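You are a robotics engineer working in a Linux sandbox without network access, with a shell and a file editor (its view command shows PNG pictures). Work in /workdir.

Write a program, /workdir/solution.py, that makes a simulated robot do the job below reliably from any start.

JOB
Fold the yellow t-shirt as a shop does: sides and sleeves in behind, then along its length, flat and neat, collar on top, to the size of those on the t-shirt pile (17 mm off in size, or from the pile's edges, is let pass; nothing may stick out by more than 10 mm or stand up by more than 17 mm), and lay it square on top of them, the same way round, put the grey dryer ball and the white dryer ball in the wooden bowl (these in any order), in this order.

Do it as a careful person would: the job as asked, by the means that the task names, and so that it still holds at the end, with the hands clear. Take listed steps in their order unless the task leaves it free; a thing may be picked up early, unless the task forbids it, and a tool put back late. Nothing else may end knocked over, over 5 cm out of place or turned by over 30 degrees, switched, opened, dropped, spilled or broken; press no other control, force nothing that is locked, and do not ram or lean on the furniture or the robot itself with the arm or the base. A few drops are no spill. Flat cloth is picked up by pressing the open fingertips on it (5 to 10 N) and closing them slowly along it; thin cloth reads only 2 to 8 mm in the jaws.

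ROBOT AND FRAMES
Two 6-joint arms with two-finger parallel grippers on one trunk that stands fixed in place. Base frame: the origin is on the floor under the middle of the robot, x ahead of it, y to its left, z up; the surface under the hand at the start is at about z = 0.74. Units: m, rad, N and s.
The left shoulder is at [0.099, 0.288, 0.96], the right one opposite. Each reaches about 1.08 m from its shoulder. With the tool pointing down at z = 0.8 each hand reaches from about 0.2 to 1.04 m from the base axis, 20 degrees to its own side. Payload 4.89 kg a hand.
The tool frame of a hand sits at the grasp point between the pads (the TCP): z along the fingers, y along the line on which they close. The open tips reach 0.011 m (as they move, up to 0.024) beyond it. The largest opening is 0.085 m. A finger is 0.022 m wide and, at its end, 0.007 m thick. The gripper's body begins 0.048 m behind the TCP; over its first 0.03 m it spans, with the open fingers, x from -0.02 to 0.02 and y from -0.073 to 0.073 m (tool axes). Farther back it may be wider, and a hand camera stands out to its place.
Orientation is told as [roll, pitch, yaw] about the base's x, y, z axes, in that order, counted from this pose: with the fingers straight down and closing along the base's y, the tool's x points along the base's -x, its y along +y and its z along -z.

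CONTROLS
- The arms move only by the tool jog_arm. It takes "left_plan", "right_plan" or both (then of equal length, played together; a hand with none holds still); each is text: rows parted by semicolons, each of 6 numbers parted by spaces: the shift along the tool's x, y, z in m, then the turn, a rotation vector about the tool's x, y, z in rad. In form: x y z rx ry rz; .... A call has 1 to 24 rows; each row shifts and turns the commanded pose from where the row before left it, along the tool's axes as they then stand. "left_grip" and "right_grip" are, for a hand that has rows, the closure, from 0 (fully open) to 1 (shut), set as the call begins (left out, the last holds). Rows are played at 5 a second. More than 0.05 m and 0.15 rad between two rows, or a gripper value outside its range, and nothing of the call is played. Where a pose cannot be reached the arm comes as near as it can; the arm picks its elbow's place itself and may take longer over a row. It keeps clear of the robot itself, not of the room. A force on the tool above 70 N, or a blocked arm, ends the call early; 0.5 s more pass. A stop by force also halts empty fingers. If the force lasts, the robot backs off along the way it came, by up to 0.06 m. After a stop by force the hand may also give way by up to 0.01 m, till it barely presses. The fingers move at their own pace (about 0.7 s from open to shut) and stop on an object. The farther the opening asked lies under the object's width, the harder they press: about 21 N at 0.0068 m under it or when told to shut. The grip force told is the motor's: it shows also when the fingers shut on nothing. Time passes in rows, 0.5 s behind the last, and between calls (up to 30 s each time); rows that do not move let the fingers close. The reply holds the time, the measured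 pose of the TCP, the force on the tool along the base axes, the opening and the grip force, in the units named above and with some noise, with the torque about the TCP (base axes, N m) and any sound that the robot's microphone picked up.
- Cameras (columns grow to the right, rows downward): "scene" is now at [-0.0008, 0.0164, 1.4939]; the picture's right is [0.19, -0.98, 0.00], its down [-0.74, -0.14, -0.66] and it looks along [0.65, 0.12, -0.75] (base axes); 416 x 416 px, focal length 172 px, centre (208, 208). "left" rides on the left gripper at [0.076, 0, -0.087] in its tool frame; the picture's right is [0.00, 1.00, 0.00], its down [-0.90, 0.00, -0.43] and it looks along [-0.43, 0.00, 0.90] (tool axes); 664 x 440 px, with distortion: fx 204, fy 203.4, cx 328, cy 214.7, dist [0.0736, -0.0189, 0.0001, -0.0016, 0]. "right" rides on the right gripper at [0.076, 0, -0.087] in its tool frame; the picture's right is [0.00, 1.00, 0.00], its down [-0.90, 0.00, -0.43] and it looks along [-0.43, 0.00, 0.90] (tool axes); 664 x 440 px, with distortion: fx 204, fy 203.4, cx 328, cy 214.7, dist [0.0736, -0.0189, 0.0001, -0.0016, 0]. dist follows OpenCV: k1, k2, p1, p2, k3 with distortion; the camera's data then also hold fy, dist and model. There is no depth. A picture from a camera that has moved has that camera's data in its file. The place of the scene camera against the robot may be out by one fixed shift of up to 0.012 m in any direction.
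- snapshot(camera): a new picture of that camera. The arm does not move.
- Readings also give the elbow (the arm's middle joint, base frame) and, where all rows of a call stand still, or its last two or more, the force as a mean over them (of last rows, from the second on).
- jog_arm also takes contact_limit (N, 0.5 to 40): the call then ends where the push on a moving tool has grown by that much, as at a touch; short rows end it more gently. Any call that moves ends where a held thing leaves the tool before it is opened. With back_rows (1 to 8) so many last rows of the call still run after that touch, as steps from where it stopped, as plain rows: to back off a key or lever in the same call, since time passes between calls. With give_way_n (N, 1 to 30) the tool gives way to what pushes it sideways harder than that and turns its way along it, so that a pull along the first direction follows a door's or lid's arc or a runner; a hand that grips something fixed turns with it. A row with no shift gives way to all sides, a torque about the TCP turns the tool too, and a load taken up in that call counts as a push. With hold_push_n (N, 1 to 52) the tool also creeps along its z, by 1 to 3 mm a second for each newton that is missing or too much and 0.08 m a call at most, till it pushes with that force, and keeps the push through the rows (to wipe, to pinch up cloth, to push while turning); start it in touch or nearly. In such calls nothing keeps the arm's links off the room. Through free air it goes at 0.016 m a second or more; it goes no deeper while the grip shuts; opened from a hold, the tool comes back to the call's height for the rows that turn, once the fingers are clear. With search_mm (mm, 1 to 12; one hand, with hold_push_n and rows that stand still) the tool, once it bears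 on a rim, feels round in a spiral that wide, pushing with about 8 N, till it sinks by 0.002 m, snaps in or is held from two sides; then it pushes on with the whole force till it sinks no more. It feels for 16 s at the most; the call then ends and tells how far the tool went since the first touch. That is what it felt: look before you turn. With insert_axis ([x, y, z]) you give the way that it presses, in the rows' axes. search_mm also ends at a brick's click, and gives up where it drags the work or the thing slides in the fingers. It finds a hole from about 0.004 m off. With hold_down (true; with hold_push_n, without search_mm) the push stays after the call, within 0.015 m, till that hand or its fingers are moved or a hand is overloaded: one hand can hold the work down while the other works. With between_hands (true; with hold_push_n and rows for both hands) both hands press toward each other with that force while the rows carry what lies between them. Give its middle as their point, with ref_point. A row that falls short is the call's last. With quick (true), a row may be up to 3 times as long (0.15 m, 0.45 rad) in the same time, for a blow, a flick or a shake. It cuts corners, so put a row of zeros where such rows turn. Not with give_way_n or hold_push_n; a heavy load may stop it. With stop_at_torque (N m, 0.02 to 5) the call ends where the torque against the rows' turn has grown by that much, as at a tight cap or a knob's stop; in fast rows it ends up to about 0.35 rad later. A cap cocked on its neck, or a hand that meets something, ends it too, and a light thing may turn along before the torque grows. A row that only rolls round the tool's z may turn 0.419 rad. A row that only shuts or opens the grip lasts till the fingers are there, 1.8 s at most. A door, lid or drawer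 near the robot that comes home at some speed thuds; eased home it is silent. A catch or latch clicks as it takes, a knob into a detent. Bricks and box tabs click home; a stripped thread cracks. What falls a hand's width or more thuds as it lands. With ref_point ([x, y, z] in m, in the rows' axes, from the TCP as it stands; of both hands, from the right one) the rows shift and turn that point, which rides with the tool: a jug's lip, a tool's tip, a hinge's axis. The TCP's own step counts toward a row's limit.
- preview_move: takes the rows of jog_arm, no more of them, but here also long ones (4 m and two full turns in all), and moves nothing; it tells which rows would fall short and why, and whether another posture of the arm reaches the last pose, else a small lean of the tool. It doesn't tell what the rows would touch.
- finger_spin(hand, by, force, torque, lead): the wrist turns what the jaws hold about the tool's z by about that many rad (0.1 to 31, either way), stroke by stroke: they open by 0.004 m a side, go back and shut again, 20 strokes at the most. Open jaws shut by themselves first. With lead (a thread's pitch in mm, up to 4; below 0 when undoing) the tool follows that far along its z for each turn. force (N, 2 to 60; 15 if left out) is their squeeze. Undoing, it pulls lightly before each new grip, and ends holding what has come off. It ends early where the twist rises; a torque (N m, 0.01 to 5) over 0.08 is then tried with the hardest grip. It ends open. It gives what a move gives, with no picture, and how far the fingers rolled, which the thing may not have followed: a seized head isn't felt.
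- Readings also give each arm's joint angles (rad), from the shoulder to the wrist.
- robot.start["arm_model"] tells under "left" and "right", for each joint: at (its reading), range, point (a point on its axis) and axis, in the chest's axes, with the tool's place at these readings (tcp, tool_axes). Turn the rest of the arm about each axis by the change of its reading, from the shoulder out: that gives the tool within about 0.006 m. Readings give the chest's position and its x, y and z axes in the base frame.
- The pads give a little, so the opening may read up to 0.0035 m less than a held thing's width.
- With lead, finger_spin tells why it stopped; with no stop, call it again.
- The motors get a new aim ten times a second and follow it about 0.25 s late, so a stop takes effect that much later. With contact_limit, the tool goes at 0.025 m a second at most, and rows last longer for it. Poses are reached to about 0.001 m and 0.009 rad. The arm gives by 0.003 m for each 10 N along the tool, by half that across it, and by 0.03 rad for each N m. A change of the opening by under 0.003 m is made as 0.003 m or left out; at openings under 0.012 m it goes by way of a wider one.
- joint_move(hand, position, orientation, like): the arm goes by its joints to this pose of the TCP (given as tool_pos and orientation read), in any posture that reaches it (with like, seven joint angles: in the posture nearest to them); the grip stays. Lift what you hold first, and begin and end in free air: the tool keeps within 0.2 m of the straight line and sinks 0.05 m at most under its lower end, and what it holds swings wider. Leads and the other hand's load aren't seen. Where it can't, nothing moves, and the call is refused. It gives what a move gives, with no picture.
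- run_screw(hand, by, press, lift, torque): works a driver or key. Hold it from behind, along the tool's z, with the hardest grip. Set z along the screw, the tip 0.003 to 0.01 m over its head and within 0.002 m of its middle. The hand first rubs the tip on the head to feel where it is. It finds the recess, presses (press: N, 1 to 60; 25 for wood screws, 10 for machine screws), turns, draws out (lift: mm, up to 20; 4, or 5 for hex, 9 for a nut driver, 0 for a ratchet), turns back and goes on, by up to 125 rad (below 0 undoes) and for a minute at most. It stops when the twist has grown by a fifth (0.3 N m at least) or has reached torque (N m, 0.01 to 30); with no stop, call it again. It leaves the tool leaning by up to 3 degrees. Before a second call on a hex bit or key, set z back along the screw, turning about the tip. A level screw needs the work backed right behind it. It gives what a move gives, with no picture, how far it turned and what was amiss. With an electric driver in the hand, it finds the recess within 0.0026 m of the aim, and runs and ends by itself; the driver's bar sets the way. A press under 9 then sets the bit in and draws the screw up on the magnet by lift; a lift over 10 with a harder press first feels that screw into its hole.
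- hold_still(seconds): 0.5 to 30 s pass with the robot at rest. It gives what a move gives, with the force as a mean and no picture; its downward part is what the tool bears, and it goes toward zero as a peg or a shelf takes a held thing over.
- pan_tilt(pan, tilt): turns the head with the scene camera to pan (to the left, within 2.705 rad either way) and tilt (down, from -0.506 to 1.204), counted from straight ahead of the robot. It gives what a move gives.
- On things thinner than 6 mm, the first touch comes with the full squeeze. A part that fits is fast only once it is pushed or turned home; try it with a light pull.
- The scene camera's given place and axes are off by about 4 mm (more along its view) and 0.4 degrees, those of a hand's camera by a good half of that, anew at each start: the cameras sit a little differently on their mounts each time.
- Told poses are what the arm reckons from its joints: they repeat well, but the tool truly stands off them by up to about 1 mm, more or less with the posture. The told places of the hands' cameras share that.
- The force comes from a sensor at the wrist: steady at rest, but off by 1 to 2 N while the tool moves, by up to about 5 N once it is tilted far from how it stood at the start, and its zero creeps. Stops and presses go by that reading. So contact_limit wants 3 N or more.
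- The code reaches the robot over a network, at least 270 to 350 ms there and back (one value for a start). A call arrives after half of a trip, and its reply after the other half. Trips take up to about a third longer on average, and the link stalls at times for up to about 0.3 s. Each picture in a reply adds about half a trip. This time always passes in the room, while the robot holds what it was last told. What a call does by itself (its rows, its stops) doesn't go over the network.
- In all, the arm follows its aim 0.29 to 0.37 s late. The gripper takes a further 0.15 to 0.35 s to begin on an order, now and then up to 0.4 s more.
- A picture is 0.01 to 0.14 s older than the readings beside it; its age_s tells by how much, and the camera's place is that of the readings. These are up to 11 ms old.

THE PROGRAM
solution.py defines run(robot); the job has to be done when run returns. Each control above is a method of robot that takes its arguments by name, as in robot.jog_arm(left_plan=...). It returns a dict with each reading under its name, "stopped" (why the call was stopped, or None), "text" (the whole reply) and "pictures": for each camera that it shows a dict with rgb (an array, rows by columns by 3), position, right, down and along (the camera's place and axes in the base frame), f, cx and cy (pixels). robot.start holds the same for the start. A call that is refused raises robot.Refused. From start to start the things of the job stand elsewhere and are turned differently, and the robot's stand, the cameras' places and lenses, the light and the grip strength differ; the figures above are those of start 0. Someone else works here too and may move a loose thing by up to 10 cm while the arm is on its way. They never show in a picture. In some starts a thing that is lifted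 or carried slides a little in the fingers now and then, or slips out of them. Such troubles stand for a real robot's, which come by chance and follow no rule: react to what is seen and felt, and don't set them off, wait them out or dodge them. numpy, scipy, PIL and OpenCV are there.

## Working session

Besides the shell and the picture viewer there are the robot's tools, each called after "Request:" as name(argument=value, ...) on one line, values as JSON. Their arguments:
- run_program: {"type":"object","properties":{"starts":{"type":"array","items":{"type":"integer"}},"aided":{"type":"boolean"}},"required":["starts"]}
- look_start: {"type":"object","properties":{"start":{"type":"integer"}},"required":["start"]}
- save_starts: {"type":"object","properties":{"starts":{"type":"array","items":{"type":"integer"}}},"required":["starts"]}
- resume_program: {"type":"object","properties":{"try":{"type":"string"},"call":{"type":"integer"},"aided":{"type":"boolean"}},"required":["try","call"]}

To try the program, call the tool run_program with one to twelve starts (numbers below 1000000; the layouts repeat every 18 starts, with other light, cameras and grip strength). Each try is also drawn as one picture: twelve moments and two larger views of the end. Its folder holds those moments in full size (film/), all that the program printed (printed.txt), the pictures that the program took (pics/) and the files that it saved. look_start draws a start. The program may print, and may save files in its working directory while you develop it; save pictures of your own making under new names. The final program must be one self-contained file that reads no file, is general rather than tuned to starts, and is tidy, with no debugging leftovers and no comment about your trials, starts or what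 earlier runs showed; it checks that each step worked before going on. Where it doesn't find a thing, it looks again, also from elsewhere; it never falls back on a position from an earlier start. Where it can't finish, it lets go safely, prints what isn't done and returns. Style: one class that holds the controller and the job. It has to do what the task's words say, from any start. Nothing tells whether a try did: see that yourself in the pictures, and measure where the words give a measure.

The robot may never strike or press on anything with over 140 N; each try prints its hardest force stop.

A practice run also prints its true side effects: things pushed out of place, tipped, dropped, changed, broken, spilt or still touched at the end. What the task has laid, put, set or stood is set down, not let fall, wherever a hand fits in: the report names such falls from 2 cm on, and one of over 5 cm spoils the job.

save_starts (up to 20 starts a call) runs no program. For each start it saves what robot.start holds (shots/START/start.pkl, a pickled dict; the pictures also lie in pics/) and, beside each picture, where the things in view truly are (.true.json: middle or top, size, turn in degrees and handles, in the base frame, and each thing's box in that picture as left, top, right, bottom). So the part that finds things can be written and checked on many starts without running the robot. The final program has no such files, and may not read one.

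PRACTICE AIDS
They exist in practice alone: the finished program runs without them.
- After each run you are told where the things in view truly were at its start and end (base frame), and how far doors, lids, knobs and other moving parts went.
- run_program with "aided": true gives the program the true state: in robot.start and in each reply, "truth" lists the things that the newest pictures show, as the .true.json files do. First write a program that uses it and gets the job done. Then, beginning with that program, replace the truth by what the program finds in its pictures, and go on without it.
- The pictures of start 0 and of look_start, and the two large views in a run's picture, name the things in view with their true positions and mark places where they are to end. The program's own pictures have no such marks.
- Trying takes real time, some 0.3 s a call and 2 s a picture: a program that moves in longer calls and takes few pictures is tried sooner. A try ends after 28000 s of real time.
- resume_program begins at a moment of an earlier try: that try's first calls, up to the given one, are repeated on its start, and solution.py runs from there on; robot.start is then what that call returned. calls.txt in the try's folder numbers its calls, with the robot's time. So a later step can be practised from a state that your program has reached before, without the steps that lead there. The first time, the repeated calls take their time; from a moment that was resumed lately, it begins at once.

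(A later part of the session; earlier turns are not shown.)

```bash
cd /workdir; cat src/b_control.py
```

```text
class ShirtJob:
    """Drives both arms and their cameras, and does the job with them."""

    def __init__(self, robot):
        self.robot, self.reply = robot, robot.start
        self.table = 0.74
        self.bounds = np.array([[0.2, -0.9], [0.95, 0.3]])      # of the table; cautious till it is seen
        self.things = {}
        self.arms = {hand: self.read_arm(hand) for hand in HANDS}
        self.opening = dict.fromkeys(HANDS, JAW)
        self.aim, self.frame = dict.fromkeys(HANDS, np.zeros(6)), {}
        self.take_measured_poses()
        self.pattern, self.pattern_normals = resampled(np.vstack([HALF_PATTERN, HALF_PATTERN[::-1] * [-1, 1]]), 0.003)
        grid = np.stack(np.meshgrid(np.arange(-120, 121), np.arange(-45, 196), indexing='ij'), -1) * 0.004
        self.nearest_in_pattern = cKDTree(self.pattern).query(grid)[1]

    # ---- Model of the arms ----

    def read_arm(self, hand):
        """Link lengths of an arm, and the place and axes of its camera in the tool frame."""
        start = self.robot.start
        model, picture = start['arm_model'][hand], start['pictures'][hand]
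        point, axis = np.add(model['point'], start['chest position']), np.array(model['axis'])
        tcp, axes = self.measured_frame(hand)
        return SimpleNamespace(
            base=point[0], offset=(point[6] - point[0]) @ axis[1], link=abs((point[6] - point[5]) @ axis[5]),
            upper=norm(np.cross(point[3] - point[1], axis[1])), fore=norm(np.cross(point[4] - point[3], axis[1])),
            tool=abs((np.add(model['tcp'], start['chest position']) - point[5]) @ axis[6]),
            camera=(picture['position'] - tcp) @ axes,
            camera_axes=np.array([picture[name] for name in ('right', 'down', 'along')]) @ axes)

    @staticmethod
    def fingertip(opening):
        """An outer corner of a fingertip, in the tool frame."""
        return [0.011, opening / 2 + 0.007, np.interp(opening, [0.025, 0.042, 0.059, JAW], [TIP, 0.022, 0.019, 0.0107])]

    def finger_drop(self, axes, opening):
        """How far the fingertips' lowest corner lies below the TCP."""
        return np.abs(axes[..., 2, :]) @ self.fingertip(opening)

    def frames(self, poses, opening):
        """TCP positions and tool axes of poses."""
        poses = np.atleast_2d(poses)
        lean = Rotation.from_rotvec(np.c_[left_of(poses[:, 4:]), np.zeros(len(poses))])
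        axes = (lean * Rotation.from_rotvec(poses[:, 3:4] * UP)).as_matrix() @ TOOL_DOWN
        return np.c_[poses[:, :2] - TIP * axes[:, :2, 2], poses[:, 2] + self.finger_drop(axes, opening)], axes

    def measured_frame(self, hand):
        axes = Rotation.from_euler('xyz', self.reply[hand + '_orientation']).as_matrix() @ TOOL_DOWN
        return np.array(self.reply[hand + '_tool_pos'], float), axes

    def take_measured_poses(self):
        for hand in HANDS:
            tcp, axes = self.frame[hand] = self.measured_frame(hand)
            lean = -unit(axes[:2, 2]) * np.arccos(min(-axes[2, 2], 1.0))
            yaw = angle_of(Rotation.from_rotvec([*left_of(-lean), 0]).apply(-axes[:, 0]))
            yaw = self.aim[hand][3] + wrapped(yaw - self.aim[hand][3])
            self.aim[hand] = np.r_[tcp[:2] + TIP * axes[:2, 2], tcp[2] - self.finger_drop(axes, self.opening[hand]),
                                   yaw, lean]

    def posture(self, hand, poses, opening):
        """For each pose: the least margin to the arm's limits and the room, and the arm's capsules."""
        arm, poses = self.arms[hand], np.atleast_2d(poses)
        tcp, axes = self.frames(poses, opening)
        x, y, z = axes.transpose(2, 0, 1)
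        wrist = tcp - arm.tool * z
        out = (wrist - arm.base)[:, :2]
        swing = angle_of(out) - np.arcsin(arm.offset / np.maximum(norm(out), abs(arm.offset) + 1e-6))
        along = np.c_[heading(swing), np.zeros(len(poses))]
        beside = np.cross(UP, along)
        link = unit(np.cross(z, beside))
        knee = wrist - arm.link * link
        fore_end = knee - arm.offset * beside
        far, high = dot(fore_end - arm.base, along), fore_end[:, 2] - arm.base[2]
        span = np.hypot(far, high)
        lift = np.arctan2(high, far) + np.arccos(
            np.clip((arm.upper ** 2 + span ** 2 - arm.fore ** 2) / (2 * arm.upper * span), -1, 1))
        elbow = arm.base + arm.upper * (np.cos(lift)[:, None] * along + np.sin(lift)[:, None] * UP)
        roll = np.arctan2(dot(np.cross(link, x), z), -dot(link, x))
        inner, base = arm.offset * beside, np.broadcast_to(arm.base, tcp.shape)
        capsules = (
            np.stack([wrist - 0.02 * z, tcp - 0.05 * z, tcp - 0.065 * z - 0.05 * y, tcp - 0.095 * z, knee,
                      fore_end - 0.15 * inner, elbow, elbow, base + inner, base - 0.15 * UP], 1),
            np.stack([tcp - 0.11 * z, tcp + 0.01 * z, tcp - 0.065 * z + 0.05 * y, tcp + 0.08 * x - 0.095 * z, wrist,
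                      knee, fore_end, elbow + 1.2 * inner, elbow + inner, base], 1),
            np.array([0.048, 0.025, 0.025, 0.03, 0.048, 0.048, 0.05, 0.09, 0.09, 0.10]))
        own_hand, shoulder = ([capsules[0][:, part], capsules[1][:, part], capsules[2][part]] for part in (slice(5), slice(8, 10)))
        stand = norm(np.maximum(own_hand[1][..., ::2] - [0.17, 0.80], 0)) - own_hand[2]
        walls = self.bounds[1] + [-0.01, 0.3] - np.maximum(capsules[0], capsules[1])[..., :2] - capsules[2][:, None]
        margins = [arm.upper + arm.fore - span - 0.012, capsule_gap(own_hand, shoulder) - 0.012, stand.min(1) - 0.015,
                   0.1 * (2.85 - np.abs(roll)), 2.0 - np.abs(poses[:, 3] - swing - roll),
                   0.1 * (0.9 - np.abs(dot(z, beside))), 1.6 - norm(poses[:, 4:]), walls.min((1, 2)),
                   self.room_margin(tcp, axes, opening, np.stack([wrist, knee, fore_end], 1))]
        return np.min(margins, 0), capsules

    def room_margin(self, tcp, axes, opening, joints):
        """How far a hand and its wrist joints stay off the table and the things on it."""
        quarter = np.array([self.fingertip(opening), [0.011, opening / 2 + 0.018, -0.015],
                            [0.02, 0.052 + opening / 4, -0.048], [0.03, 0.072, -0.078], [0.04, 0.04, -0.12]])
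        hull = np.vstack([(quarter[:, None] * [[1, 1, 1], [1, -1, 1], [-1, 1, 1], [-1, -1, 1]]).reshape(-1, 3),
                          [[0.1, 0.025, -0.07], [0.1, -0.025, -0.07]]])
        points = np.concatenate([tcp[:, None] + hull @ axes.transpose(0, 2, 1), joints], 1)
        above = np.r_[np.full(8, -0.012), np.full(14, 0.005), np.full(3, 0.06)]
        aside = np.r_[np.zeros(22), np.full(3, 0.06)]
        margin = points[..., 2] - self.table - above
        for thing in self.things.values():
            beside = distance_to(thing, points[..., :2]) - aside
            margin = np.minimum(margin, np.maximum(beside, points[..., 2] - thing.top - above))
        return margin.min(1)

    # ---- Planning ----

    def settle(self, wanted, before, opening, leant=None, leans=None):
        """The least further leans that make the wanted poses possible for both arms at once."""
        options = []
        for hand in HANDS:
            extra = np.zeros((1, 2)) if hand not in wanted else leans[hand] if leans else LEANS
            poses = wanted.get(hand, before[hand]) + np.c_[np.zeros((len(extra), 4)), extra]
            margin, capsules = self.posture(hand, poses, opening)
            cost = dot(extra, extra) + (0.5 * norm(extra - leant[hand]) ** 2 if leant and hand in wanted else 0)
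            options.append((poses, np.where((margin > 0.004) | (hand not in wanted), cost, np.inf), capsules))
        (left, left_cost, left_parts), (right, right_cost, right_parts) = options
        total = left_cost[:, None] + right_cost
        order = np.argsort(total, axis=None)[:min(np.isfinite(total).sum(), 2500)]
        for batch in np.split(order, [1, 40, 300, 1000]):
            i, j = np.unravel_index(batch, total.shape)
            apart = capsule_gap((left_parts[0][i], left_parts[1][i], left_parts[2]),
                                (right_parts[0][j], right_parts[1][j], right_parts[2])) > 0.02
            if apart.any():
                i, j = i[apart][0], j[apart][0]
                return {'left': left[i], 'right': right[j]}, total[i, j]
        return None, np.inf

    def plan(self, legs, start):
        """Rows of poses for each leg, and a cost for the leaning they need; (None, inf) if impossible."""
        now, wanted, leant = dict(start), dict(start), dict.fromkeys(HANDS, np.zeros(2))
        planned, cost = [], 0.0
        for leg in legs:
            change = {hand: goal - wanted[hand] for hand, goal in leg.goals.items()}
            parts = int(max(norm(c[:3]) + 0.15 * norm(c[3:]) for c in change.values()) / 0.12) + 1
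            keys = [now]
            for part in range(1, parts + 1):
                on_way = {hand: wanted[hand] + change[hand] * part / parts for hand in change}
                if leg.exact and part == parts:
                    key = {**now, **on_way}
                else:
                    key, extra = self.settle(on_way, now, leg.opening, leant)
                    if key is None:
                        return None, np.inf
                    cost += extra / parts
                leant.update({hand: (key[hand] - on_way[hand])[4:] for hand in change})
                keys.append(key)
            wanted.update(leg.goals)
            now = keys[-1]
            rows = self.rows_through(keys, leg)
            if not self.is_clear(rows, leg, keys[0]):
                return None, np.inf
            planned.append((rows, leg.opening))
        return planned, cost

    @staticmethod
    def rows_through(keys, leg):
        """Evenly timed poses along a line of key poses, for the hands that the leg moves."""
        lines = {hand: np.array([key[hand] for key in keys]) for hand in leg.goals}
        turn_per_row = np.clip(3 * leg.step, 0.13, 0.38)
        steps = [np.diff(line, axis=0) for line in lines.values()]
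        times = np.max([np.maximum(norm(s[:, :3]) / leg.step, norm(s[:, 3:]) / turn_per_row) for s in steps], 0)
        times = np.r_[0, np.cumsum(times + 1e-6)]
        count = int(np.ceil(times[-1]))
        at = np.r_[np.arange(1, count + 1) / count, np.ones(leg.rest)] * times[-1]
        return {hand: np.stack([np.interp(at, times, column) for column in line.T], 1) for hand, line in lines.items()}

    def is_clear(self, rows, leg, start):
        """Whether rows keep within the limits, or at least get no worse than the pose they begin at."""
        count = len(next(iter(rows.values())))
        capsules = []
        for hand in HANDS:
            poses = np.vstack([start[hand], rows.get(hand, np.tile(start[hand], (count, 1)))])
            margin, parts = self.posture(hand, poses, leg.opening)
            if margin[1:].min() < min(-0.006, margin[0] - 0.002):
                return False
            capsules.append(parts)
        gaps = capsule_gap(*capsules)
        return gaps[1:].min() >= min(0.008, gaps[0] - 0.002)

    def parked(self, hand, places):
        """A wanted pose on the hand's own side of some places, out of the other's way and view."""
        side, places = np.sign(self.arms[hand].base[1]), np.atleast_2d(places)
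        y = side * np.clip((side * places[:, 1]).max() + 0.5, 0.15, min(0.65, (side * self.bounds[:, 1]).max() - 0.1))
        return np.array([np.clip(places[:, 0].min(), 0.45, 0.6), y, self.table + 0.25, 0, 0, 0])

    def route(self, goals, opening):
        """A plan that takes the hands through free air to these poses, or None."""
        def raised(poses):
            return {hand: np.r_[pose[:2], max(pose[2], self.table + 0.2), pose[3:]] for hand, pose in poses.items()}

        def legs(*stops):
            return [Leg(stop, 0.12, opening, 0, all(stop[hand] is goals.get(hand) for hand in stop)) for stop in stops]

        home = {hand: np.r_[0.5, self.arms[hand].base[1], self.table + 0.3, 0, 0, 0] for hand in goals}
        ways = [legs(goals), legs(raised({hand: self.aim[hand] for hand in goals}), raised(goals), goals)]
        for order in itertools.permutations(goals):
            ways.append(legs(*[{hand: goals[hand]} for hand in order]))
        ways.append(legs(home, raised(goals), goals))
        for order in itertools.permutations(goals):
            ways.append(legs(home, *[stop for hand in order for stop in (raised({hand: goals[hand]}), {hand: goals[hand]})]))
        return next(filter(None, (self.plan(way, self.aim)[0] for way in ways)), None)

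    # ---- Moving ----

    def play(self, planned, **options):
        """Play planned legs, as few calls as the rows and openings allow. Raises Halted at a stop."""
        for opening, group in itertools.groupby(planned, key=lambda leg: leg[1]):
            group = [rows for rows, _ in group]
            lines = {hand: [self.aim[hand]] for hand in HANDS if any(hand in rows for rows in group)}
            for rows in group:
                count = len(next(iter(rows.values())))
                for hand, line in lines.items():
                    line.extend(rows.get(hand, [line[-1]] * count))
            total = len(next(iter(lines.values()))) - 1
            for chunk in np.array_split(np.arange(1, total + 1), -(-total // 24)):
                self.jog({hand: np.array(line)[chunk] for hand, line in lines.items()}, opening, options)

    def jog(self, rows, opening, options):
        arguments = dict(options)
        for hand, poses in rows.items():
            tcp, axes = self.frames(poses, opening)
            tcp, axes = np.vstack([self.frame[hand][0], tcp]), np.concatenate([self.frame[hand][1][None], axes])
            back = axes[:-1].transpose(0, 2, 1)
            shifts = (back @ np.diff(tcp, axis=0)[..., None])[..., 0]
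            turns = Rotation.from_matrix(back @ axes[1:]).as_rotvec()
            arguments[hand + '_plan'] = '; '.join(' '.join('%.5f' % v for v in row) for row in np.c_[shifts, turns])
            if norm(shifts).max() > 0.0495 or norm(turns).max() > 0.149:
                arguments['quick'] = True
            if opening != self.opening[hand]:
                arguments[hand + '_grip'] = self.closure(opening)
            self.aim[hand], self.frame[hand], self.opening[hand] = poses[-1], (tcp[-1], axes[-1]), opening
        self.reply = self.robot.jog_arm(**arguments)
        if self.reply['stopped'] or 'short by' in self.reply['text']:
            self.take_measured_poses()
            raise Halted(self.reply['stopped'] or 'a pose was out of reach')

    def travel(self, goals, opening):
        """Take hands through free air to poses and let them come to rest. False if there is no way."""
        way = goals and self.route(goals, opening)
        if way:
            self.play(way + [({hand: pose[None] for hand, pose in goals.items()}, opening)])
        return bool(way)

    def reach(self, hand, pose, opening):
        """Take one hand to a pose, with the other hand parked out of its way. False if there is no way."""
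        other = HANDS[hand == 'left']
        if opening != JAW:
            return self.travel({hand: pose}, opening)
        return self.travel(self.settle({other: self.parked(other, pose[:2])}, {**self.aim, hand: pose}, JAW)[0], JAW)

    @staticmethod
    def closure(opening):
        return float(np.clip(1 - opening / JAW, 0, 1))

    def shift(self, hands, by, step, opening, rest=0, **options):
        """Move hands straight by a shift (one for all, or one for each hand), as they are turned."""
        goals = {hand: self.aim[hand] + np.r_[by[hand] if isinstance(by, dict) else by, 0, 0, 0] for hand in hands}
        self.play([(self.rows_through([self.aim, goals], Leg(goals, step, opening, rest)), opening)], **options)

    def push_up(self, hand):
        return self.reply[hand + '_wrist_force'][2]

    # ---- Looking ----

    def turned_poses(self, yaws, opening):
        """Poses at the origin for these yaws and all moderate leans, with their TCPs and tool axes."""
        poses = np.array([np.r_[0, 0, 0, yaw, lean] for yaw in yaws for lean in LEANS[:61]])
        return poses, *self.frames(poses, opening)

    def view_poses(self, hand, region, opening):
        """Poses from which a hand's camera sees all points of a region clear of its fingers, with their costs."""
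        arm = self.arms[hand]
        middle = np.r_[(region.min(0) + region.max(0)) / 2, self.table]
        turns, tcp, axes = self.turned_poses(np.arange(-8, 9) * np.pi / 8, opening)
        camera_axes = arm.camera_axes @ axes.transpose(0, 2, 1)
        sight = unit(camera_axes[:, 2] - 0.33 * camera_axes[:, 1])
        found = []
        for distance in np.arange(0.24, 0.8, 0.04):
            camera = middle - distance * sight
            seen = (np.c_[region, np.full(len(region), self.table)] - camera[:, None]) @ camera_axes.transpose(0, 2, 1)
            across, down = seen[..., 0] / seen[..., 2], seen[..., 1] / seen[..., 2]
            good = (np.abs(across) < 1.2) & (down > -0.96) & (down < (0.13 if opening == JAW else -0.03)) & (seen[..., 2] > 0)
            poses = np.c_[camera - axes @ arm.camera - tcp, turns[:, 3:]]
            cost = distance + 0.8 * norm(sight[:, :2]) ** 2 + 0.03 * np.abs(poses[:, 3] - self.aim[hand][3])
            found.append(np.c_[poses, cost][good.all(1) & (poses[:, 2] > self.table + 0.13)])
        found = np.vstack(found)
        found = found[np.argsort(found[:, 6])[:2500]]
        return found[self.posture(hand, found[:, :6], opening)[0] > 0.01] if len(found) else found

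    def look(self, region, hands=HANDS, opening=JAW):
        """Take a picture of a region of the table, with the other hand out of the way."""
        region = cv2.convexHull(np.float32(region))[:, 0].astype(float)
        on_left = region[:, 1].mean() > self.bounds[:, 1].mean() + 0.2
        options = [(option[6] + 0.3 * ((hand == 'left') != on_left), hand, option[:6])
                   for hand in hands for option in self.view_poses(hand, region, opening)[:60:4]]
        for _, hand, pose in sorted(options, key=lambda option: option[0]):
            if self.reach(hand, pose, opening):
                return self.picture(hand)
        raise Halted('no camera can be brought over the place')

    def picture(self, hand):
        return self.robot.snapshot(camera=hand)['pictures'][hand]
```

```bash
cd /workdir; cat src/c_things.py
```

```text
    # ---- Seeing the table and the things on it ----

    def find_table(self):
        """Find the table's edges, from high above: its top is bluer than all round it."""
        grid = level_grid((0.05, -1.4), (1.1, 1.2), 0.005, self.table)
        ahead = (grid[..., 0] > 0.58) & (np.abs(grid[..., 1] + 0.1) < 0.35)
        for x, y in ((0.45, -0.05), (0.55, -0.15), (0.4, -0.2)):
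            wanted = {hand: np.r_[x, y + aside, self.table + 0.5, 0, 0, 0] for hand, aside in zip(HANDS, (0.3, -0.3))}
            if not self.travel(self.settle(wanted, self.aim, JAW)[0], JAW):
                continue
            views = [sample(warmth(picture), picture, grid) for picture in map(self.picture, HANDS)]
            view = np.where(grid[..., 1] > y, *[view - np.nanmedian(view[ahead]) for view in views])
            mask = cv2.morphologyEx(np.uint8(np.abs(view) < 0.11), cv2.MORPH_OPEN, np.ones((7, 7), np.uint8))
            rows = mask.sum(1) > 150
            xs, ys = grid[rows, 0, 0], grid[0, mask[rows].sum(0) > 16, 1]
            if len(xs) > 20:
                self.bounds = np.array([[xs[0] - 0.005, ys[0]], [xs[0] + TABLE_DEPTH - 0.005, ys[-1]]])
                return
        raise Halted('the table is not in sight')

    def scan(self):
        """Pictures that cover the table, in ever more and closer strips, each with its strip's middle."""
        (front, right), (_, left) = self.bounds
        for count in (2, 3, 4):
            width = (left - right - 0.2) / count
            for middle in np.c_[np.full(count, front + 0.3), left - 0.1 - width * (np.arange(count) + 0.5)]:
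                yield self.look(middle + [[1, 1], [1, -1], [-1, -1], [-1, 1]] * np.array([0.27, width / 2])), middle

    def survey(self):
        """Find the pile, the bowl, the balls and the shirt, and return the shirt's outline."""
        found, balls = {}, []
        for picture, middle in self.scan():
            seen = dict(pile=self.pile_in(picture, middle, 0.5), bowl=self.bowl_in(picture, middle, 0.45),
                        shirt=self.shirt_in(picture, middle))
            for name, thing in seen.items():
                if thing and (name not in found or name == 'shirt' and thing.area > found[name].area):
                    found[name] = thing
            balls += [ball for ball in self.balls_in(picture, middle, 0.45)
                      if all(norm(ball.middle - other.middle) > 0.035 for other in balls)]
            if len(found) == 3 and len(balls) >= 2:
                self.things = dict(zip(BALLS, balls), pile=found['pile'], bowl=found['bowl'])
                return found['shirt']
        raise Halted('not all things of the job are in sight')

    def patch(self, picture, mask, middle, half, height):
        """The largest patch of a picture's mask, as seen on a level over the table; None if there is none."""
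        grid = level_grid(np.subtract(middle, half), np.add(middle, half), CELL, self.table + height)
        view = sample(mask, picture, grid)
        mask = cv2.morphologyEx(np.uint8(view > 0.5), cv2.MORPH_OPEN, np.ones((3, 3), np.uint8))
        loop = max(cv2.findContours(mask, cv2.RETR_EXTERNAL, cv2.CHAIN_APPROX_NONE)[0], key=cv2.contourArea, default=None)
        if loop is None or cv2.contourArea(loop) * CELL ** 2 < 0.004:
            return None
        inside = cv2.drawContours(np.zeros_like(mask), [loop], -1, 1, -1)
        points = grid[loop[:, 0, 1], loop[:, 0, 0], :2]
        edge, normals = resampled(np.mean([np.roll(points, k, 0) for k in range(-2, 3)], 0), 0.003)
        return SimpleNamespace(
            edge=edge, normals=normals, area=inside.sum() * CELL ** 2, middle=grid[inside > 0, :2].mean(0), picture=picture,
            points=grid[inside > 0], whole=np.isfinite(view[cv2.dilate(inside, np.ones((5, 5), np.uint8)) > 0]).all())

    def warmth_over_table(self, picture):
        """The warmth of a picture's pixels, counted from that of the table's top."""
        field = warmth(picture)
        table = sample(field, picture, level_grid(*self.bounds, 0.01, self.table))
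        return field - np.median(table[np.abs(table) < 0.45])

    def pile_in(self, picture, middle, half):
        """The pile with the blue shirt on top, its axis toward the collar, or None."""
        hue = hsv(picture)[0]
        top = self.patch(picture, (hue > 98) & (hue < 120) & (self.warmth_over_table(picture) < -0.33),
                         middle, half, PILE_HEIGHT - 0.006)
        if top is None or not top.whole or not 0.75 < top.area / (4 * PILE_HALF.prod()) < 1.35:
            return None
        _, size, turn = cv2.minAreaRect(np.float32(top.edge))
        axis = heading(np.radians(turn + 90 * (size[1] > size[0])))
        u, v = np.array([axis, left_of(axis)]) @ (top.edge - top.middle).T
        sides = [np.polyfit(u[part], v[part], 1)[0] for part in ((np.abs(u) < 0.075) & (side * v > 0) for side in (1, -1))]
        waviness = [np.std(u[(np.abs(v) < 0.075) & (side * u > 0)]) for side in (1, -1)]
        axis = heading(angle_of(axis) + np.mean(sides)) * np.sign(waviness[0] - waviness[1])
        axes = np.array([axis, left_of(axis)])
        centre = np.percentile(top.edge @ axes.T, [1, 99], axis=0).mean(0) @ axes
        return Thing(centre, axis, PILE_HALF, 0.0, self.table + PILE_HEIGHT)

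    def discs(self, picture, middle, half, height, radius, contrast):
        """Places of round things on the table, clearest first.

        contrast rates the warmth just inside and outside their edge. That is a level circle at this
        height or, where the height is the radius, the edge of a ball, which faces the camera.
        """
        field = self.warmth_over_table(picture)

        def contrasts(centres, band):
            normal = unit(centres - picture['position']) if height == radius else np.tile(UP, (len(centres), 1))
            first = unit(np.cross(normal, [1.0, 0, 0]))
            spokes = ring([0, 0], radius, 16) @ np.stack([first, np.cross(normal, first)], 1)
            inner, outer = (sample(field, picture, centres[:, None] + spokes * size) for size in (1 - band, 1 + band))
            return np.nan_to_num(contrast(inner, outer), nan=-1.0)

        low, high = np.clip([np.subtract(middle, half), np.add(middle, half)], self.bounds[0], self.bounds[1] - [0.1, 0])
        centres = level_grid(low, high + radius / 4, radius / 4, self.table + height).reshape(-1, 3)
        scores, found = np.sort(contrasts(centres, 0.35), 1)[:, 3], []
        while scores.max() > 0.05 and len(found) < 3:
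            centre, score = centres[scores.argmax()], scores.max()
            scores[norm(centres - centre) < 1.5 * radius] = -1
            near = centre + level_grid((-0.4, -0.4), (0.41, 0.41), 0.04, 0).reshape(-1, 3) * radius
            fit = np.clip(contrasts(near, 0.12), 0, 1.5 * score).mean(1)
            found.append(near[fit >= 0.97 * fit.max(), :2].mean(0))
        return found

    def bowl_in(self, picture, middle, half):
        """The bowl, a brown disc far warmer in colour than the table, or None."""
        for place in self.discs(picture, middle, half, BOWL_HEIGHT - 0.004, BOWL_RADIUS, lambda inner, outer: inner - outer - 0.25):
            inside = np.c_[ring(place, 0.057, 16), np.full(16, self.table + BOWL_HEIGHT)]
            if 6 < np.median(sample(hsv(picture)[0], picture, inside[None])) < 19:
                return Thing(place, AHEAD, np.zeros(2), BOWL_RADIUS + 0.003, self.table + BOWL_HEIGHT + 0.002)
        return None

    def balls_in(self, picture, middle, half, in_bowl=False):
        """The dryer balls on the table or in the bowl: discs of an even colour, a little warmer than the table's."""
        def contrast(inner, outer):
            low, usual, high = np.sort(inner, 1)[:, [3, 8, 12]].T
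            ground = np.sort(outer, 1)[:, 8] > 0.6 if in_bowl else np.sort(np.abs(outer), 1)[:, 9] < 0.15
            like = ground & (usual > 0.07) & (usual < 0.55) & (high - low < 0.25)
            return np.where(like[:, None], np.abs(inner - outer) if in_bowl else inner - outer, 0)

        return [Thing(place, AHEAD, np.zeros(2), BALL_RADIUS + 0.004, self.table + 2 * BALL_RADIUS + 0.005)
                for place in self.discs(picture, middle, half, BALL_RADIUS, BALL_RADIUS, contrast)]

    def see(self, name, finder, radius, **how):
        """Look closely at the pile or the bowl, farther round if it is not there, and note where it is."""
        for around in (radius, radius + 0.12):
            picture = self.look(ring(self.things[name].middle, around), **how)
            thing = finder(picture, self.things[name].middle, around + 0.1)
            if thing:
                self.things[name] = thing
                return picture
        raise Halted('the %s is not where it was' % name)
```

```bash
cd /workdir; cat src/c_cloth.py
```

```text
    # ---- Seeing the shirt ----

    def shirt_in(self, picture, middle):
        """The yellow shirt's outline in a picture, or None."""
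        hue, saturation, value = hsv(picture)
        height = self.surface(middle) + (0.015 if self.surface(middle) else 0.005)
        shirt = self.patch(picture, (hue >= 20) & (hue <= 38) & (saturation > 95) & (value > 50), middle, 0.5, height)
        if shirt:
            red = ((hue < 11) | (hue > 172)) & (saturation > 110) & (value > 70)
            shirt.shows_print = np.nansum(sample(red, picture, shirt.points[None, ::4])) * 4 * CELL ** 2 > 0.0006
        return shirt

    def see_shirt(self, expected, margin=0.025):
        """The shirt's whole outline, looked for round the expected points, and then farther out."""
        for _ in range(4):
            region = ring(expected, margin)
            shirt = self.shirt_in(self.look(region), region.mean(0))
            if shirt and shirt.whole:
                return shirt
            expected, margin = (shirt.edge[::4], 0.07) if shirt else (expected, margin + 0.06)
        raise Halted('the yellow t-shirt is not in sight')

    @staticmethod
    def corners(edge, reach=8):
        """Indices of an outline's convex corners, and the directions in which they point."""
        back, forth = unit(edge - np.roll(edge, reach, 0)), unit(np.roll(edge, -reach, 0) - edge)
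        bend = np.arctan2(dot(left_of(back), forth), dot(back, forth))
        peak = (bend > min(0.5, bend.max() - 1e-6)) & (bend >= np.max([np.roll(bend, k) for k in range(-reach, reach + 1)], 0))
        return np.flatnonzero(peak), unit(back - forth)[peak]

    def fit_pattern(self, shirt):
        """Lay the flat shirt's pattern, a little sheared if need be, on as much of the outline as it matches.

        Adds place (pattern point -> table), score (about the matched length) and miss (for each pattern point).
        """
        maps = []
        for (i, own), (j, its), extra in itertools.product(zip(*self.corners(shirt.edge)), zip(*self.corners(self.pattern)),
                                                           (-0.4, -0.13, 0.13, 0.4)):
            x = heading(angle_of(its) - angle_of(own) + extra)
            turn = np.array([x, left_of(x)])
            maps.append(np.vstack([turn, self.pattern[j] - (shirt.edge[i] - shirt.middle) @ turn]))
        maps, normals = np.array(maps), shirt.normals[::3]
        points = np.c_[shirt.edge[::3] - shirt.middle, np.ones(len(normals))]
        for width in np.r_[np.geomspace(0.04, 0.01, 12), np.full(4, 0.01)]:
            at = points @ maps
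            cell = np.clip(np.rint(at / 0.004).astype(int) + [120, 45], 0, 240)
            near = self.nearest_in_pattern[cell[..., 0], cell[..., 1]]
            off, way = at - self.pattern[near], self.pattern_normals[near]
            weight = np.exp(-dot(off, off) / width ** 2) * (dot(normals @ maps[:, :2], way) > 0.75)
            x = unit(maps[:, 0] - left_of(maps[:, 1]))
            strain = (maps[:, :2] - np.stack([x, left_of(x)], 1)).reshape(-1, 4)
            score = 0.009 * (weight.sum(1) - 2 * (dot(off, way) > 0.025).sum(1)) - 2 * dot(strain, strain)
            slopes = (points[:, :, None] * way[:, :, None]).reshape(len(maps), -1, 6)
            weighted = (slopes * weight[..., None]).transpose(0, 2, 1)
            pull = weighted @ dot(off, way)[..., None] + 0.03 * np.c_[strain, np.zeros((len(maps), 2))][..., None]
            maps = maps - np.linalg.solve(weighted @ slopes + np.diag([0.03] * 4 + [0.3] * 2), pull).reshape(-1, 3, 2)
            maps = maps[np.argsort(-score)[:max(len(maps) * 4 // 5, 4)]]
        back, origin = np.linalg.inv(maps[0, :2]), maps[0, 2]
        shirt.place = lambda point: shirt.middle + (np.asarray(point) - origin) @ back
        shirt.score, shirt.across, shirt.along = score.max(), unit(back[0]), unit(back[1])
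        shirt.miss = cKDTree(shirt.edge).query(shirt.place(self.pattern))[0]
        return shirt

    def shows(self, shirt, point, radius=0.05):
        """The share of the pattern round one of its points that the outline matches."""
        return (shirt.miss[norm(self.pattern - point) < radius] < 0.012).mean()

    @staticmethod
    def edge_along(shirt, point, way):
        """The place nearest to a point where the outline crosses the line from it along a direction."""
        offset = shirt.edge - point
        rank = np.abs(offset @ left_of(way)) + 0.02 * np.abs(offset @ way) + (shirt.normals @ way < 0.1)
        return point + way * (offset[rank.argmin()] @ way)

    @staticmethod
    def tip_pinch(shirt, index, depth=0.02):
        """A pinch just inside a tip of the outline, closing across it."""
        tip = shirt.edge[index]
        inward = unit(shirt.edge[norm(shirt.edge - tip) < 0.04].mean(0) - tip - 0.002 * shirt.normals[index])
        return Pinch(tip + depth * inward, left_of(inward))

    # ---- Handling cloth ----

    def plan_handling(self, pinches, stations, opening=GATHER):
        """The best choice of hands and wrist turns for pinching cloth and taking it along stations."""
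        best = None
        for hands, flips in itertools.product(itertools.permutations(HANDS, len(pinches)),
                                              itertools.product((0, np.pi), repeat=len(pinches))):
            wanted, leans = {}, {}
            for hand, pinch, flip in zip(hands, pinches, flips):
                outward = angle_of(pinch.point - self.arms[hand].base[:2])
                yaw = outward + wrapped(angle_of(pinch.across) - np.pi / 2 + flip - outward)
                wanted[hand] = np.r_[pinch.point, self.table + self.surface(pinch.point), yaw, pinch.lean]
                leans[hand] = np.arange(-7, 8)[:, None] * 0.1 * left_of(pinch.across)
            for hand in set(HANDS) - set(hands):
                wanted[hand], leans[hand] = self.parked(hand, np.vstack([s.points for s in stations])), LEANS
            down, cost = self.settle(wanted, self.aim, opening, leans=leans)
            if down is None:
                continue
            cost = 4 * cost + 0.01 * sum(abs(wanted[hand][3] - self.aim[hand][3]) for hand in hands)
            cost += sum(max(-np.sign(self.arms[hand].base[1]) * down[hand][1] - 0.1, 0) for hand in hands)
            if cost > (best.cost if best else 1e3):
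                continue
            legs = [Leg({hand: np.r_[point, self.table + s.height, down[hand][3] + s.turn,
                                     down[hand][4:] @ [heading(s.turn), left_of(heading(s.turn))] + s.lean]
                         for hand, point in zip(hands, s.points)}, s.step, s.opening, s.rest) for s in stations]
            held = dict(down)
            for hand, pinch in zip(hands, pinches):
                held[hand] = down[hand] + np.r_[pinch.slide, 0, 0, 0, 0]
            carry, extra = self.plan(legs, held)
            if cost + extra >= (best.cost if best else 1e3):
                continue
            over = self.settle({hand: down[hand] + [0, 0, 0.09, 0, 0, 0] for hand in hands}, down, opening)[0]
            way = over and self.route(over, opening)
            descent = way and self.plan([Leg({hand: down[hand] + [0, 0, 0.02, 0, 0, 0] for hand in hands},
                                             0.045, opening, 2, True)], over)[0]
            if descent:
                best = SimpleNamespace(cost=cost + extra, hands=hands, approach=way + descent, carry=carry,
                                       opening=opening, slides={hand: p.slide for hand, p in zip(hands, pinches)})
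        return best

    def best_handling(self, options, opening=GATHER):
        """The best of some options (drawback, pinches, stations), which come by rising drawback; None if none will do."""
        best = None
        for drawback, pinches, stations in options:
            if best and best.cost < drawback + 1.0:
                break
            handling = self.plan_handling(pinches, stations, opening)
            if handling and (best is None or handling.cost + drawback < best.cost):
                best, best.cost = handling, handling.cost + drawback
        return best

    def surface(self, point):
        """Height over the table of what cloth lies on at a point."""
        pile = self.things.get('pile')
        return PILE_HEIGHT if pile and distance_to(pile, point) <= 0 else 0.0

    def pinch_up(self, handling):
        """Press the open fingertips on the cloth and shut them along it."""
        hands, opening = handling.hands, handling.opening
        self.play(handling.approach)
        zero = {hand: self.push_up(hand) for hand in hands}
        self.shift(hands, [0, 0, -0.0195], 0.01, opening, rest=2)
        for _ in range(5):
            force = {hand: self.push_up(hand) - zero[hand] for hand in hands}
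            if all(3 < f < 12 for f in force.values()):
                break
            self.shift(hands, {hand: [0, 0, (f - 6.5) * 0.0003] for hand, f in force.items()}, 0.01, opening, rest=2)
        self.shift(hands, {hand: np.r_[handling.slides[hand], (force[hand] - 9) * 0.0003] for hand in hands}, 0.007, 0.0, rest=3)
        if min(self.reply[hand + '_grip_width'] for hand in hands) < 0.0012:
            raise Halted('the fingers shut on nothing')

    def handle(self, handling):
        """Pinch, carry and let go as planned. False if there is no plan or the cloth had to be put down."""
        if handling is None:
            return False
        try:
            self.pinch_up(handling)
            self.play(handling.carry)
            return True
        except Halted as reason:
            print('Handling the shirt was broken off:', reason)
            self.put_down()
            return False

    def put_down(self):
        """Lower whatever the hands hold to what lies below, let go and lift the hands clear."""
        holding = [hand for hand in HANDS if self.opening[hand] == 0]
        low = [hand for hand in HANDS if hand in holding or self.aim[hand][2] < self.table + 0.1]
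        for hands, height, opening in ((holding, 0.03, 0.0), (holding, 0.03, GATHER), (low, 0.14, GATHER)):
            goals = {hand: np.r_[self.aim[hand][:2], self.table + self.surface(self.aim[hand][:2]) + height, self.aim[hand][3:]]
                     for hand in hands}
            try:
                self.play(goals and self.plan([Leg(goals, 0.045, opening, 2)], self.aim)[0] or [])
            except Halted:
                continue

    @staticmethod
    def lay_stations(held, ends, way, length, drag=0.06, tilt=0.4, surface=0.0, turn=0.0):
        """Stations that lift cloth till it hangs free and lay it out behind the hands as they go one way."""
        held, ends = np.asarray(held), np.asarray(ends)
        spread, end_spread = held - held.mean(0), ends - ends.mean(0)
        if len(held) > 1:
            turn = wrapped(angle_of(end_spread[0]) - angle_of(spread[0]))
        hang = ends.mean(0) - way * (length + drag)

        def on_way(share):
            size = norm(spread) + share * (norm(end_spread) - norm(spread))
            return held.mean(0) + share * (hang - held.mean(0)) + size[:, None] * heading(angle_of(spread) + share * turn)

        top = surface + length + 0.015
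        return [Station(held, 0.04 + surface), Station(on_way(0.25), 0.75 * top, 0.25 * turn, step=0.06),
                Station(on_way(0.6), top, 0.6 * turn, step=0.06), Station(on_way(1.0), top, turn, step=0.06, rest=2),
                Station(ends - 0.05 * way, surface + 0.045, turn, tilt * way),
                Station(ends, surface + 0.004, turn, tilt * way, 0.03)]

    @staticmethod
    def leave_stations(last, way, opening=0.024, back=0.035, rise=0.004):
        """Stations that open the fingers and draw them off the cloth's edge, which they stroke flat."""
        last = last._replace(opening=opening, step=0.02)
        clear = last._replace(points=last.points + back * way, height=last.height + rise)
        return [last._replace(rest=2), clear, clear._replace(height=last.height + 0.1, step=0.045)]
```

```bash
cd /workdir; cat src/d_spread.py; cat src/e_fold.py
```

```text
    # ---- Spreading the shirt ----

    def choose_work_place(self):
        """Choose where the middle of the flat shirt's hem is to lie: clear of pile and bowl, and well in reach."""
        (front, right), (_, left) = self.bounds
        near = max(front + 0.03, 0.28)
        places = level_grid((near, right + 0.3), (near + 0.11, left - 0.3), 0.01, 0)[..., :2].reshape(-1, 2)
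        points = places[:, None] + self.pattern[::6, ::-1]
        room = np.min([distance_to(self.things[name], points).min(1) for name in ('pile', 'bowl')], 0)
        self.hem = places[np.argmax(4 * np.minimum(room, 0.035) - 0.6 * np.abs(places[:, 1]) - places[:, 0])]
        return Thing(self.hem + 0.24 * AHEAD, AHEAD, np.array([0.26, 0.23]), 0.05, self.table)

    def drag_out(self, shirt):
        """Lift the shirt by a tip of its outline and lay it out long across the work place."""
        corners = self.corners(shirt.edge)[0]
        end, way = np.array([max(self.bounds[0, 0] + 0.18, 0.4), self.hem[1] + 0.3]), unit([-0.12, 1])

        def options():
            for rank, index in enumerate(corners[np.argsort(-(shirt.edge[corners] @ [0.7, -0.7]))]):
                tip = self.tip_pinch(shirt, index)
                for turn, short in itertools.product((0, 0.5, -0.5, 1.0, -1.0, 1.57), (0, 0.08)):
                    pinch = tip._replace(across=heading(angle_of(tip.across) + turn))
                    stations = self.lay_stations([pinch.point], [end - short * way], way, 0.42, 0.04, 0.0)
                    stations[0] = stations[0]._replace(height=0.08)
                    stations[1] = stations[1]._replace(points=[pinch.point], height=0.36)
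                    stations[-1] = stations[-1]._replace(height=0.015)
                    yield 10 * rank + 2 * abs(turn), [pinch], stations + self.leave_stations(stations[-1], way, 0.035, 0.02, 0.03)

        return self.best_handling(options()), np.array([end + 0.03 * way, *(end - 0.42 * way + np.outer([0.13, -0.13], AHEAD))])

    def lay_forward(self, pinches, stretch):
        """Lift the shirt at two pinches and lay it out with them at the far side, level with each other."""
        held, length = np.array([pinch.point for pinch in pinches]), 0.31
        apart = np.outer([0.5, -0.5], LEFT) * np.sign(held[0, 1] - held[1, 1]) * (norm(held[0] - held[1]) + stretch)

        def options():
            for rank, (x, drag) in enumerate(itertools.product((length, length - 0.05, length - 0.1), (0.06, 0.0, -0.06))):
                stations = self.lay_stations(held, self.hem + x * AHEAD + apart, AHEAD, length, drag)
                yield 1.5 * rank, pinches, stations + self.leave_stations(stations[-1], AHEAD, 0.03, 0.025, 0.02)

        return self.best_handling(options()), self.hem + [[-0.03, 0.2], [-0.03, -0.2], [0.33, 0.25], [0.33, -0.25]]

    def lay_by_ends(self, shirt):
        first = shirt.edge[:, 1].argmax()
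        ends = first, norm(shirt.edge - shirt.edge[first]).argmax()
        return self.lay_forward([self.tip_pinch(shirt, index) for index in ends], 0.01)

    def lay_by_sleeves(self, shirt, side):
        """Lay the shirt out by the sleeve that lies open and the tip of its outline opposite to it."""
        sleeve = norm(shirt.edge - shirt.place([side * (CUFF_TOP[0] + 0.01), CUFF_TOP[1] + 0.005])).argmin()
        opposite = np.argmax(shirt.edge @ unit(shirt.place([-side * 0.2, 0.3]) - shirt.place([side * 0.2, 0.33])))
        pinches = [self.tip_pinch(shirt, index) for index in (sleeve, opposite)]
        across = left_of(unit(pinches[0].point - pinches[1].point))
        return self.lay_forward([pinch._replace(across=across) for pinch in pinches], 0.015)

    def lay_by_hem(self, shirt, turn_over):
        """Lift the shirt by the corners of its hem and lay it out, collar ahead if the wrists can turn so far."""
        pinches = []
        for side in (1, -1):
            out = side * shirt.across
            point = self.edge_along(shirt, shirt.place([side * 0.136, 0.02]), out) - 0.02 * out
            pinches.append(Pinch(self.edge_along(shirt, point, -shirt.along) + 0.016 * shirt.along, shirt.along))
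        held, face = np.array([pinch.point for pinch in pinches]), -1 if turn_over else 1
        span = np.clip(2 * HEM[0] - 0.038, norm(held[0] - held[1]), norm(held[0] - held[1]) + 0.015)
        ways = [(AHEAD, self.hem)] + [(side * LEFT, self.hem + [0.22, -side * 0.22]) for side in (1, -1)]

        def options():
            for rank, (along, hem) in enumerate(ways):
                if face * shirt.along @ along < -0.45:
                    continue
                ends = hem + 0.016 * along - np.outer([0.5, -0.5], left_of(along)) * face * span
                for drag in (0.06, 0.03, 0.0, -0.03):
                    stations = self.lay_stations(held, ends, -along, 0.43, drag)
                    yield 30 * bool(rank) - 60 * drag, pinches, stations + self.leave_stations(stations[-1], -along)

        return self.best_handling(options()), self.hem + self.pattern[::8, ::-1]

    def spread(self, expected):
        """Lay the shirt out again and again till it lies flat, front up and collar ahead."""
        done = []
        for _ in range(16):
            shirt = self.fit_pattern(self.see_shirt(expected))
            hem, neck, sleeves = ([self.shows(shirt, (side * v, u), radius) for side in (1, -1)]
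                                  for v, u, radius in ((*HEM, 0.08), (*NECK_POINT, 0.05), (0.2, 0.31, 0.09)))
            flat = shirt.score > 0.9 and shirt.area > 0.125
            self.note('fit %.2f hem %.2f neck %.2f sleeves %s area %.3f print %d along %.0f' % (shirt.score, min(hem), min(neck), np.round(sleeves, 2), shirt.area, shirt.shows_print, np.degrees(angle_of(shirt.along))))
            neat = min(hem + neck) > (0.5 if done[-2:] == ['hem'] * 2 else 0.72)
            if flat and neat and shirt.shows_print and shirt.along @ AHEAD > 0.96:
                return shirt
            steps = {}
            if (flat or shirt.score > 0.6 and min(hem) > 0.7) and done[-4:] != ['hem'] * 4:
                steps['hem'] = lambda: self.lay_by_hem(shirt, flat and not shirt.shows_print)
            if shirt.score > 0.5 and shirt.area > 0.07 and max(sleeves) > 0.85 and done[-2:] != ['sleeves'] * 2:
                steps['sleeves'] = lambda: self.lay_by_sleeves(shirt, (1, -1)[np.argmax(sleeves)])
            if done[-1:] == ['drag']:
                steps['ends'] = lambda: self.lay_by_ends(shirt)
            steps['drag'] = lambda: self.drag_out(shirt)
            for name, step in steps.items():
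                handling, expected = step()
                self.note(name, handling and handling.cost)
                if handling:
                    break
            else:
                raise Halted('the shirt is out of reach')
            if self.handle(handling):
                done.append(name)
            else:
                expected = np.vstack([expected, shirt.edge[::8]])
        raise Halted('the shirt could not be spread flat')

    # ---- Folding ----

    @staticmethod
    def side_line(shirt, ends, out):
        """A line moved onto the straight edge of the outline near it, and how far the outline strays from it."""
        along, length = unit(ends[1] - ends[0]), norm(ends[1] - ends[0])
        run, off = np.array([along, out]) @ (shirt.edge - ends[0]).T
        near = (run > 0.02) & (run < length - 0.02) & (np.abs(off) < 0.06) & (shirt.normals @ out > 0.5)
        if near.sum() < 70:
            raise Halted('a side of the shirt is not folded in')
        weights = np.ones(near.sum())
        for _ in range(6):
            line = np.polyfit(run[near], off[near], 1, w=weights)
            weights = 1 / np.hypot(1, (off[near] - np.polyval(line, run[near])) / 0.003)
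        return ends + np.outer(np.polyval(line, [0, length]), out), (off - np.polyval(line, run)).max()

    def fold_side(self, shirt, line, out, lift):
        """Lift the shirt along a line till its side hangs free, and lay it down over that side."""
        V = self.V
        along = unit(line[1] - line[0])
        held = np.array([self.edge_along(shirt, line[0], -along) + 0.014 * along,
                         self.edge_along(shirt, line[1], along) - 0.02 * along])
        taut = held + np.outer([-0.5, 0.5], along) * V['tension']
        ends = taut + V['over'] * out

        def options():
            for rank, tilt in enumerate((V['tilt'], 0.3, 0.0)):
                stations = [Station(held - 0.02 * out, 0.03), Station(taut - 0.09 * out, 0.83 * lift),
                            Station(taut - 0.16 * out, lift, rest=1),
                            Station(ends - 0.05 * out, 0.04, lean=tilt * out, step=0.035),
                            Station(ends, 0.004, lean=tilt * out, step=0.025)]
                yield 2 * rank, [Pinch(point, out) for point in held], stations + self.leave_stations(stations[-1], out, 0.022)

        handling = self.best_handling(options(), V['gather'])
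        if handling is None:
            raise Halted('a side of the shirt is out of reach')
        return self.handle(handling)

    def fold_sides(self, shirt):
        """Fold both sides in behind; returns the outline of the strip and its two edges."""
        V = self.V
        widths = np.array(V['widths'])
        right = shirt.place(np.c_[widths / 2, [0.0, 0.425]])
        across = left_of(unit(right[1] - right[0]))
        rest = shirt.edge[(shirt.edge - right[0]) @ across > 0]
        self.fold_side(shirt, right, -across, V['lifts'][0])
        shirt = self.see_shirt(np.vstack([right, rest]), 0.035)
        right, stray = self.side_line(shirt, right, -across)
        self.note('first fold strays', stray)
        across = left_of(unit(right[1] - right[0]))
        left = right + np.outer(widths, across)
        self.fold_side(shirt, left, across, V['lifts'][1])
        shirt = self.see_shirt(np.vstack([right, left]), 0.04)
        (right, right_stray), (left, left_stray) = self.side_line(shirt, right, -across), self.side_line(shirt, left, across)
        self.note('strip', np.round(norm(right - left), 4), 'strays', right_stray, left_stray)
        if max(right_stray, left_stray) > 0.025:
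            raise Halted('the sides of the shirt are not folded in neatly')
        return shirt, (right + left) / 2

    def plan_fold_onto(self, pile, strip, axis):
        """Plan to lift the strip at its middle, so that it hangs doubled, and to lay it on the pile, collar on top."""
        V = self.V
        along = unit(axis[1] - axis[0])
        run = (strip.edge - axis[0]) @ along
        hem = np.median(run[(strip.normals @ along < -0.8) & (run < 0.1)])
        middle = axis[0] + along * ((hem + run.max()) / 2 + V['shift'])
        outs = np.outer([1, -1], left_of(along))
        held = np.array([self.edge_along(strip, middle + 0.09 * out, out) - 0.016 * out for out in outs])
        ends = (pile.middle - pile.axis * (pile.half[0] - 0.018)
                + np.outer([0.5, -0.5], left_of(pile.axis)) * (norm(held[0] - held[1]) + V['stretch']))

        def options():
            for rank, (tilt, drag) in enumerate(((V['tilt3'], 0.03), (0.2, 0.03), (0.0, 0.03), (0.0, 0.0))):
                stations = self.lay_stations(held, ends, -pile.axis, 0.21, drag, tilt, PILE_HEIGHT)
                stations[:2] = Station(held, 0.04), Station(held, 0.24)
                stations[5] = stations[5]._replace(height=PILE_HEIGHT + 0.006)
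                stations = [station._replace(step=step) for station, step in zip(stations, (0.03, 0.04, 0.04, 0.04, 0.03, 0.02))]
                stations += self.leave_stations(stations[-1], -pile.axis, 0.03, 0.04 if rank < 2 else 0.02, 0.006 if rank < 2 else 0.03)
                for extra, leans in enumerate(((0.3, 0.3), (0.3, 0.6), (0.6, 0.3), (0.1, 0.85), (0.7, 0.0))):
                    yield rank + 0.2 * extra, [Pinch(p, along, lean * out) for p, lean, out in zip(held, leans, outs)], stations

        self.things['pile'] = pile
        return self.best_handling(options(), V['gather3'])

    def push_pile(self, shift):
        """Slide the pile sideways, with the open fingertips against its lowest shirt."""
        pile, way = self.things.pop('pile'), unit(shift)
        normal = left_of(pile.axis) * np.sign(left_of(pile.axis) @ way)
        touch = pile.middle - normal * pile.half[1]
        line = [(touch - 0.03 * way, 0.1, 0.1), (touch - 0.03 * way, 0.004, 0.03), (touch - 0.004 * way + shift, 0.004, 0.015),
                (touch - 0.03 * way + shift, 0.006, 0.03), (touch - 0.04 * way + shift, 0.13, 0.04)]
        try:
            for hand, flip in itertools.product(HANDS[::-1], (1, -1)):
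                legs = [Leg({hand: np.r_[point, self.table + height, angle_of(flip * normal), -0.45 * normal]}, step, JAW, 0, True)
                        for point, height, step in line]
                start = {other: self.parked(other, touch + shift) for other in HANDS} | legs[0].goals
                planned = self.plan(legs[1:], start)[0]
                if planned and self.reach(hand, start[hand], JAW):
                    self.play(planned)
                    pile = pile._replace(middle=pile.middle + shift)
                    return
            raise Halted('the pile is out of reach')
        finally:
            self.things['pile'] = pile

    def fold_onto_pile(self, strip, axis):
        """Fold the strip onto the pile. A pile that only one hand can reach is slid nearer for it, and back."""
        self.see('pile', self.pile_in, 0.17)
        home = self.things['pile']
        gap = axis[:, 1].min() - PILE_HALF[1] - box_corners(home)[:, 1].max() - 0.03
        for shift in (0.0, gap):
            handling = self.plan_fold_onto(home._replace(middle=home.middle + shift * LEFT), strip, axis)
            self.note('transfer', shift, handling and handling.cost)
            if handling:
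                break
        self.things['pile'] = home
        if handling is None:
            raise Halted('the pile is out of reach')
        try:
            if shift:
                self.push_pile(shift * LEFT)
                self.see('pile', self.pile_in, 0.17)
                handling = self.plan_fold_onto(self.things['pile'], strip, axis)
            if not self.handle(handling):
                raise Halted('the shirt could not be taken to the pile')
            self.things['pile'] = self.things['pile']._replace(top=home.top + 0.04)
            return self.misfit_on_pile()
        finally:
            if shift:
                self.push_pile(home.middle - self.things['pile'].middle)

    def misfit_on_pile(self):
        """By how much the folded shirt is off the pile in size or at an edge."""
        pile = self.things['pile']
        shirt = self.see_shirt(box_corners(pile), 0.05)
        seen = (shirt.edge - pile.middle) @ np.array([pile.axis, left_of(pile.axis)]).T
        beyond = np.array([seen.max(0), -seen.min(0)]) - pile.half
        self.note('beyond far,left / near,right', np.round(beyond, 4).tolist(), 'area', round(shirt.area, 4), 'print', shirt.shows_print)
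        return max(np.abs(beyond).max(), np.abs(beyond.sum(0)).max()) if shirt.shows_print else np.inf
```

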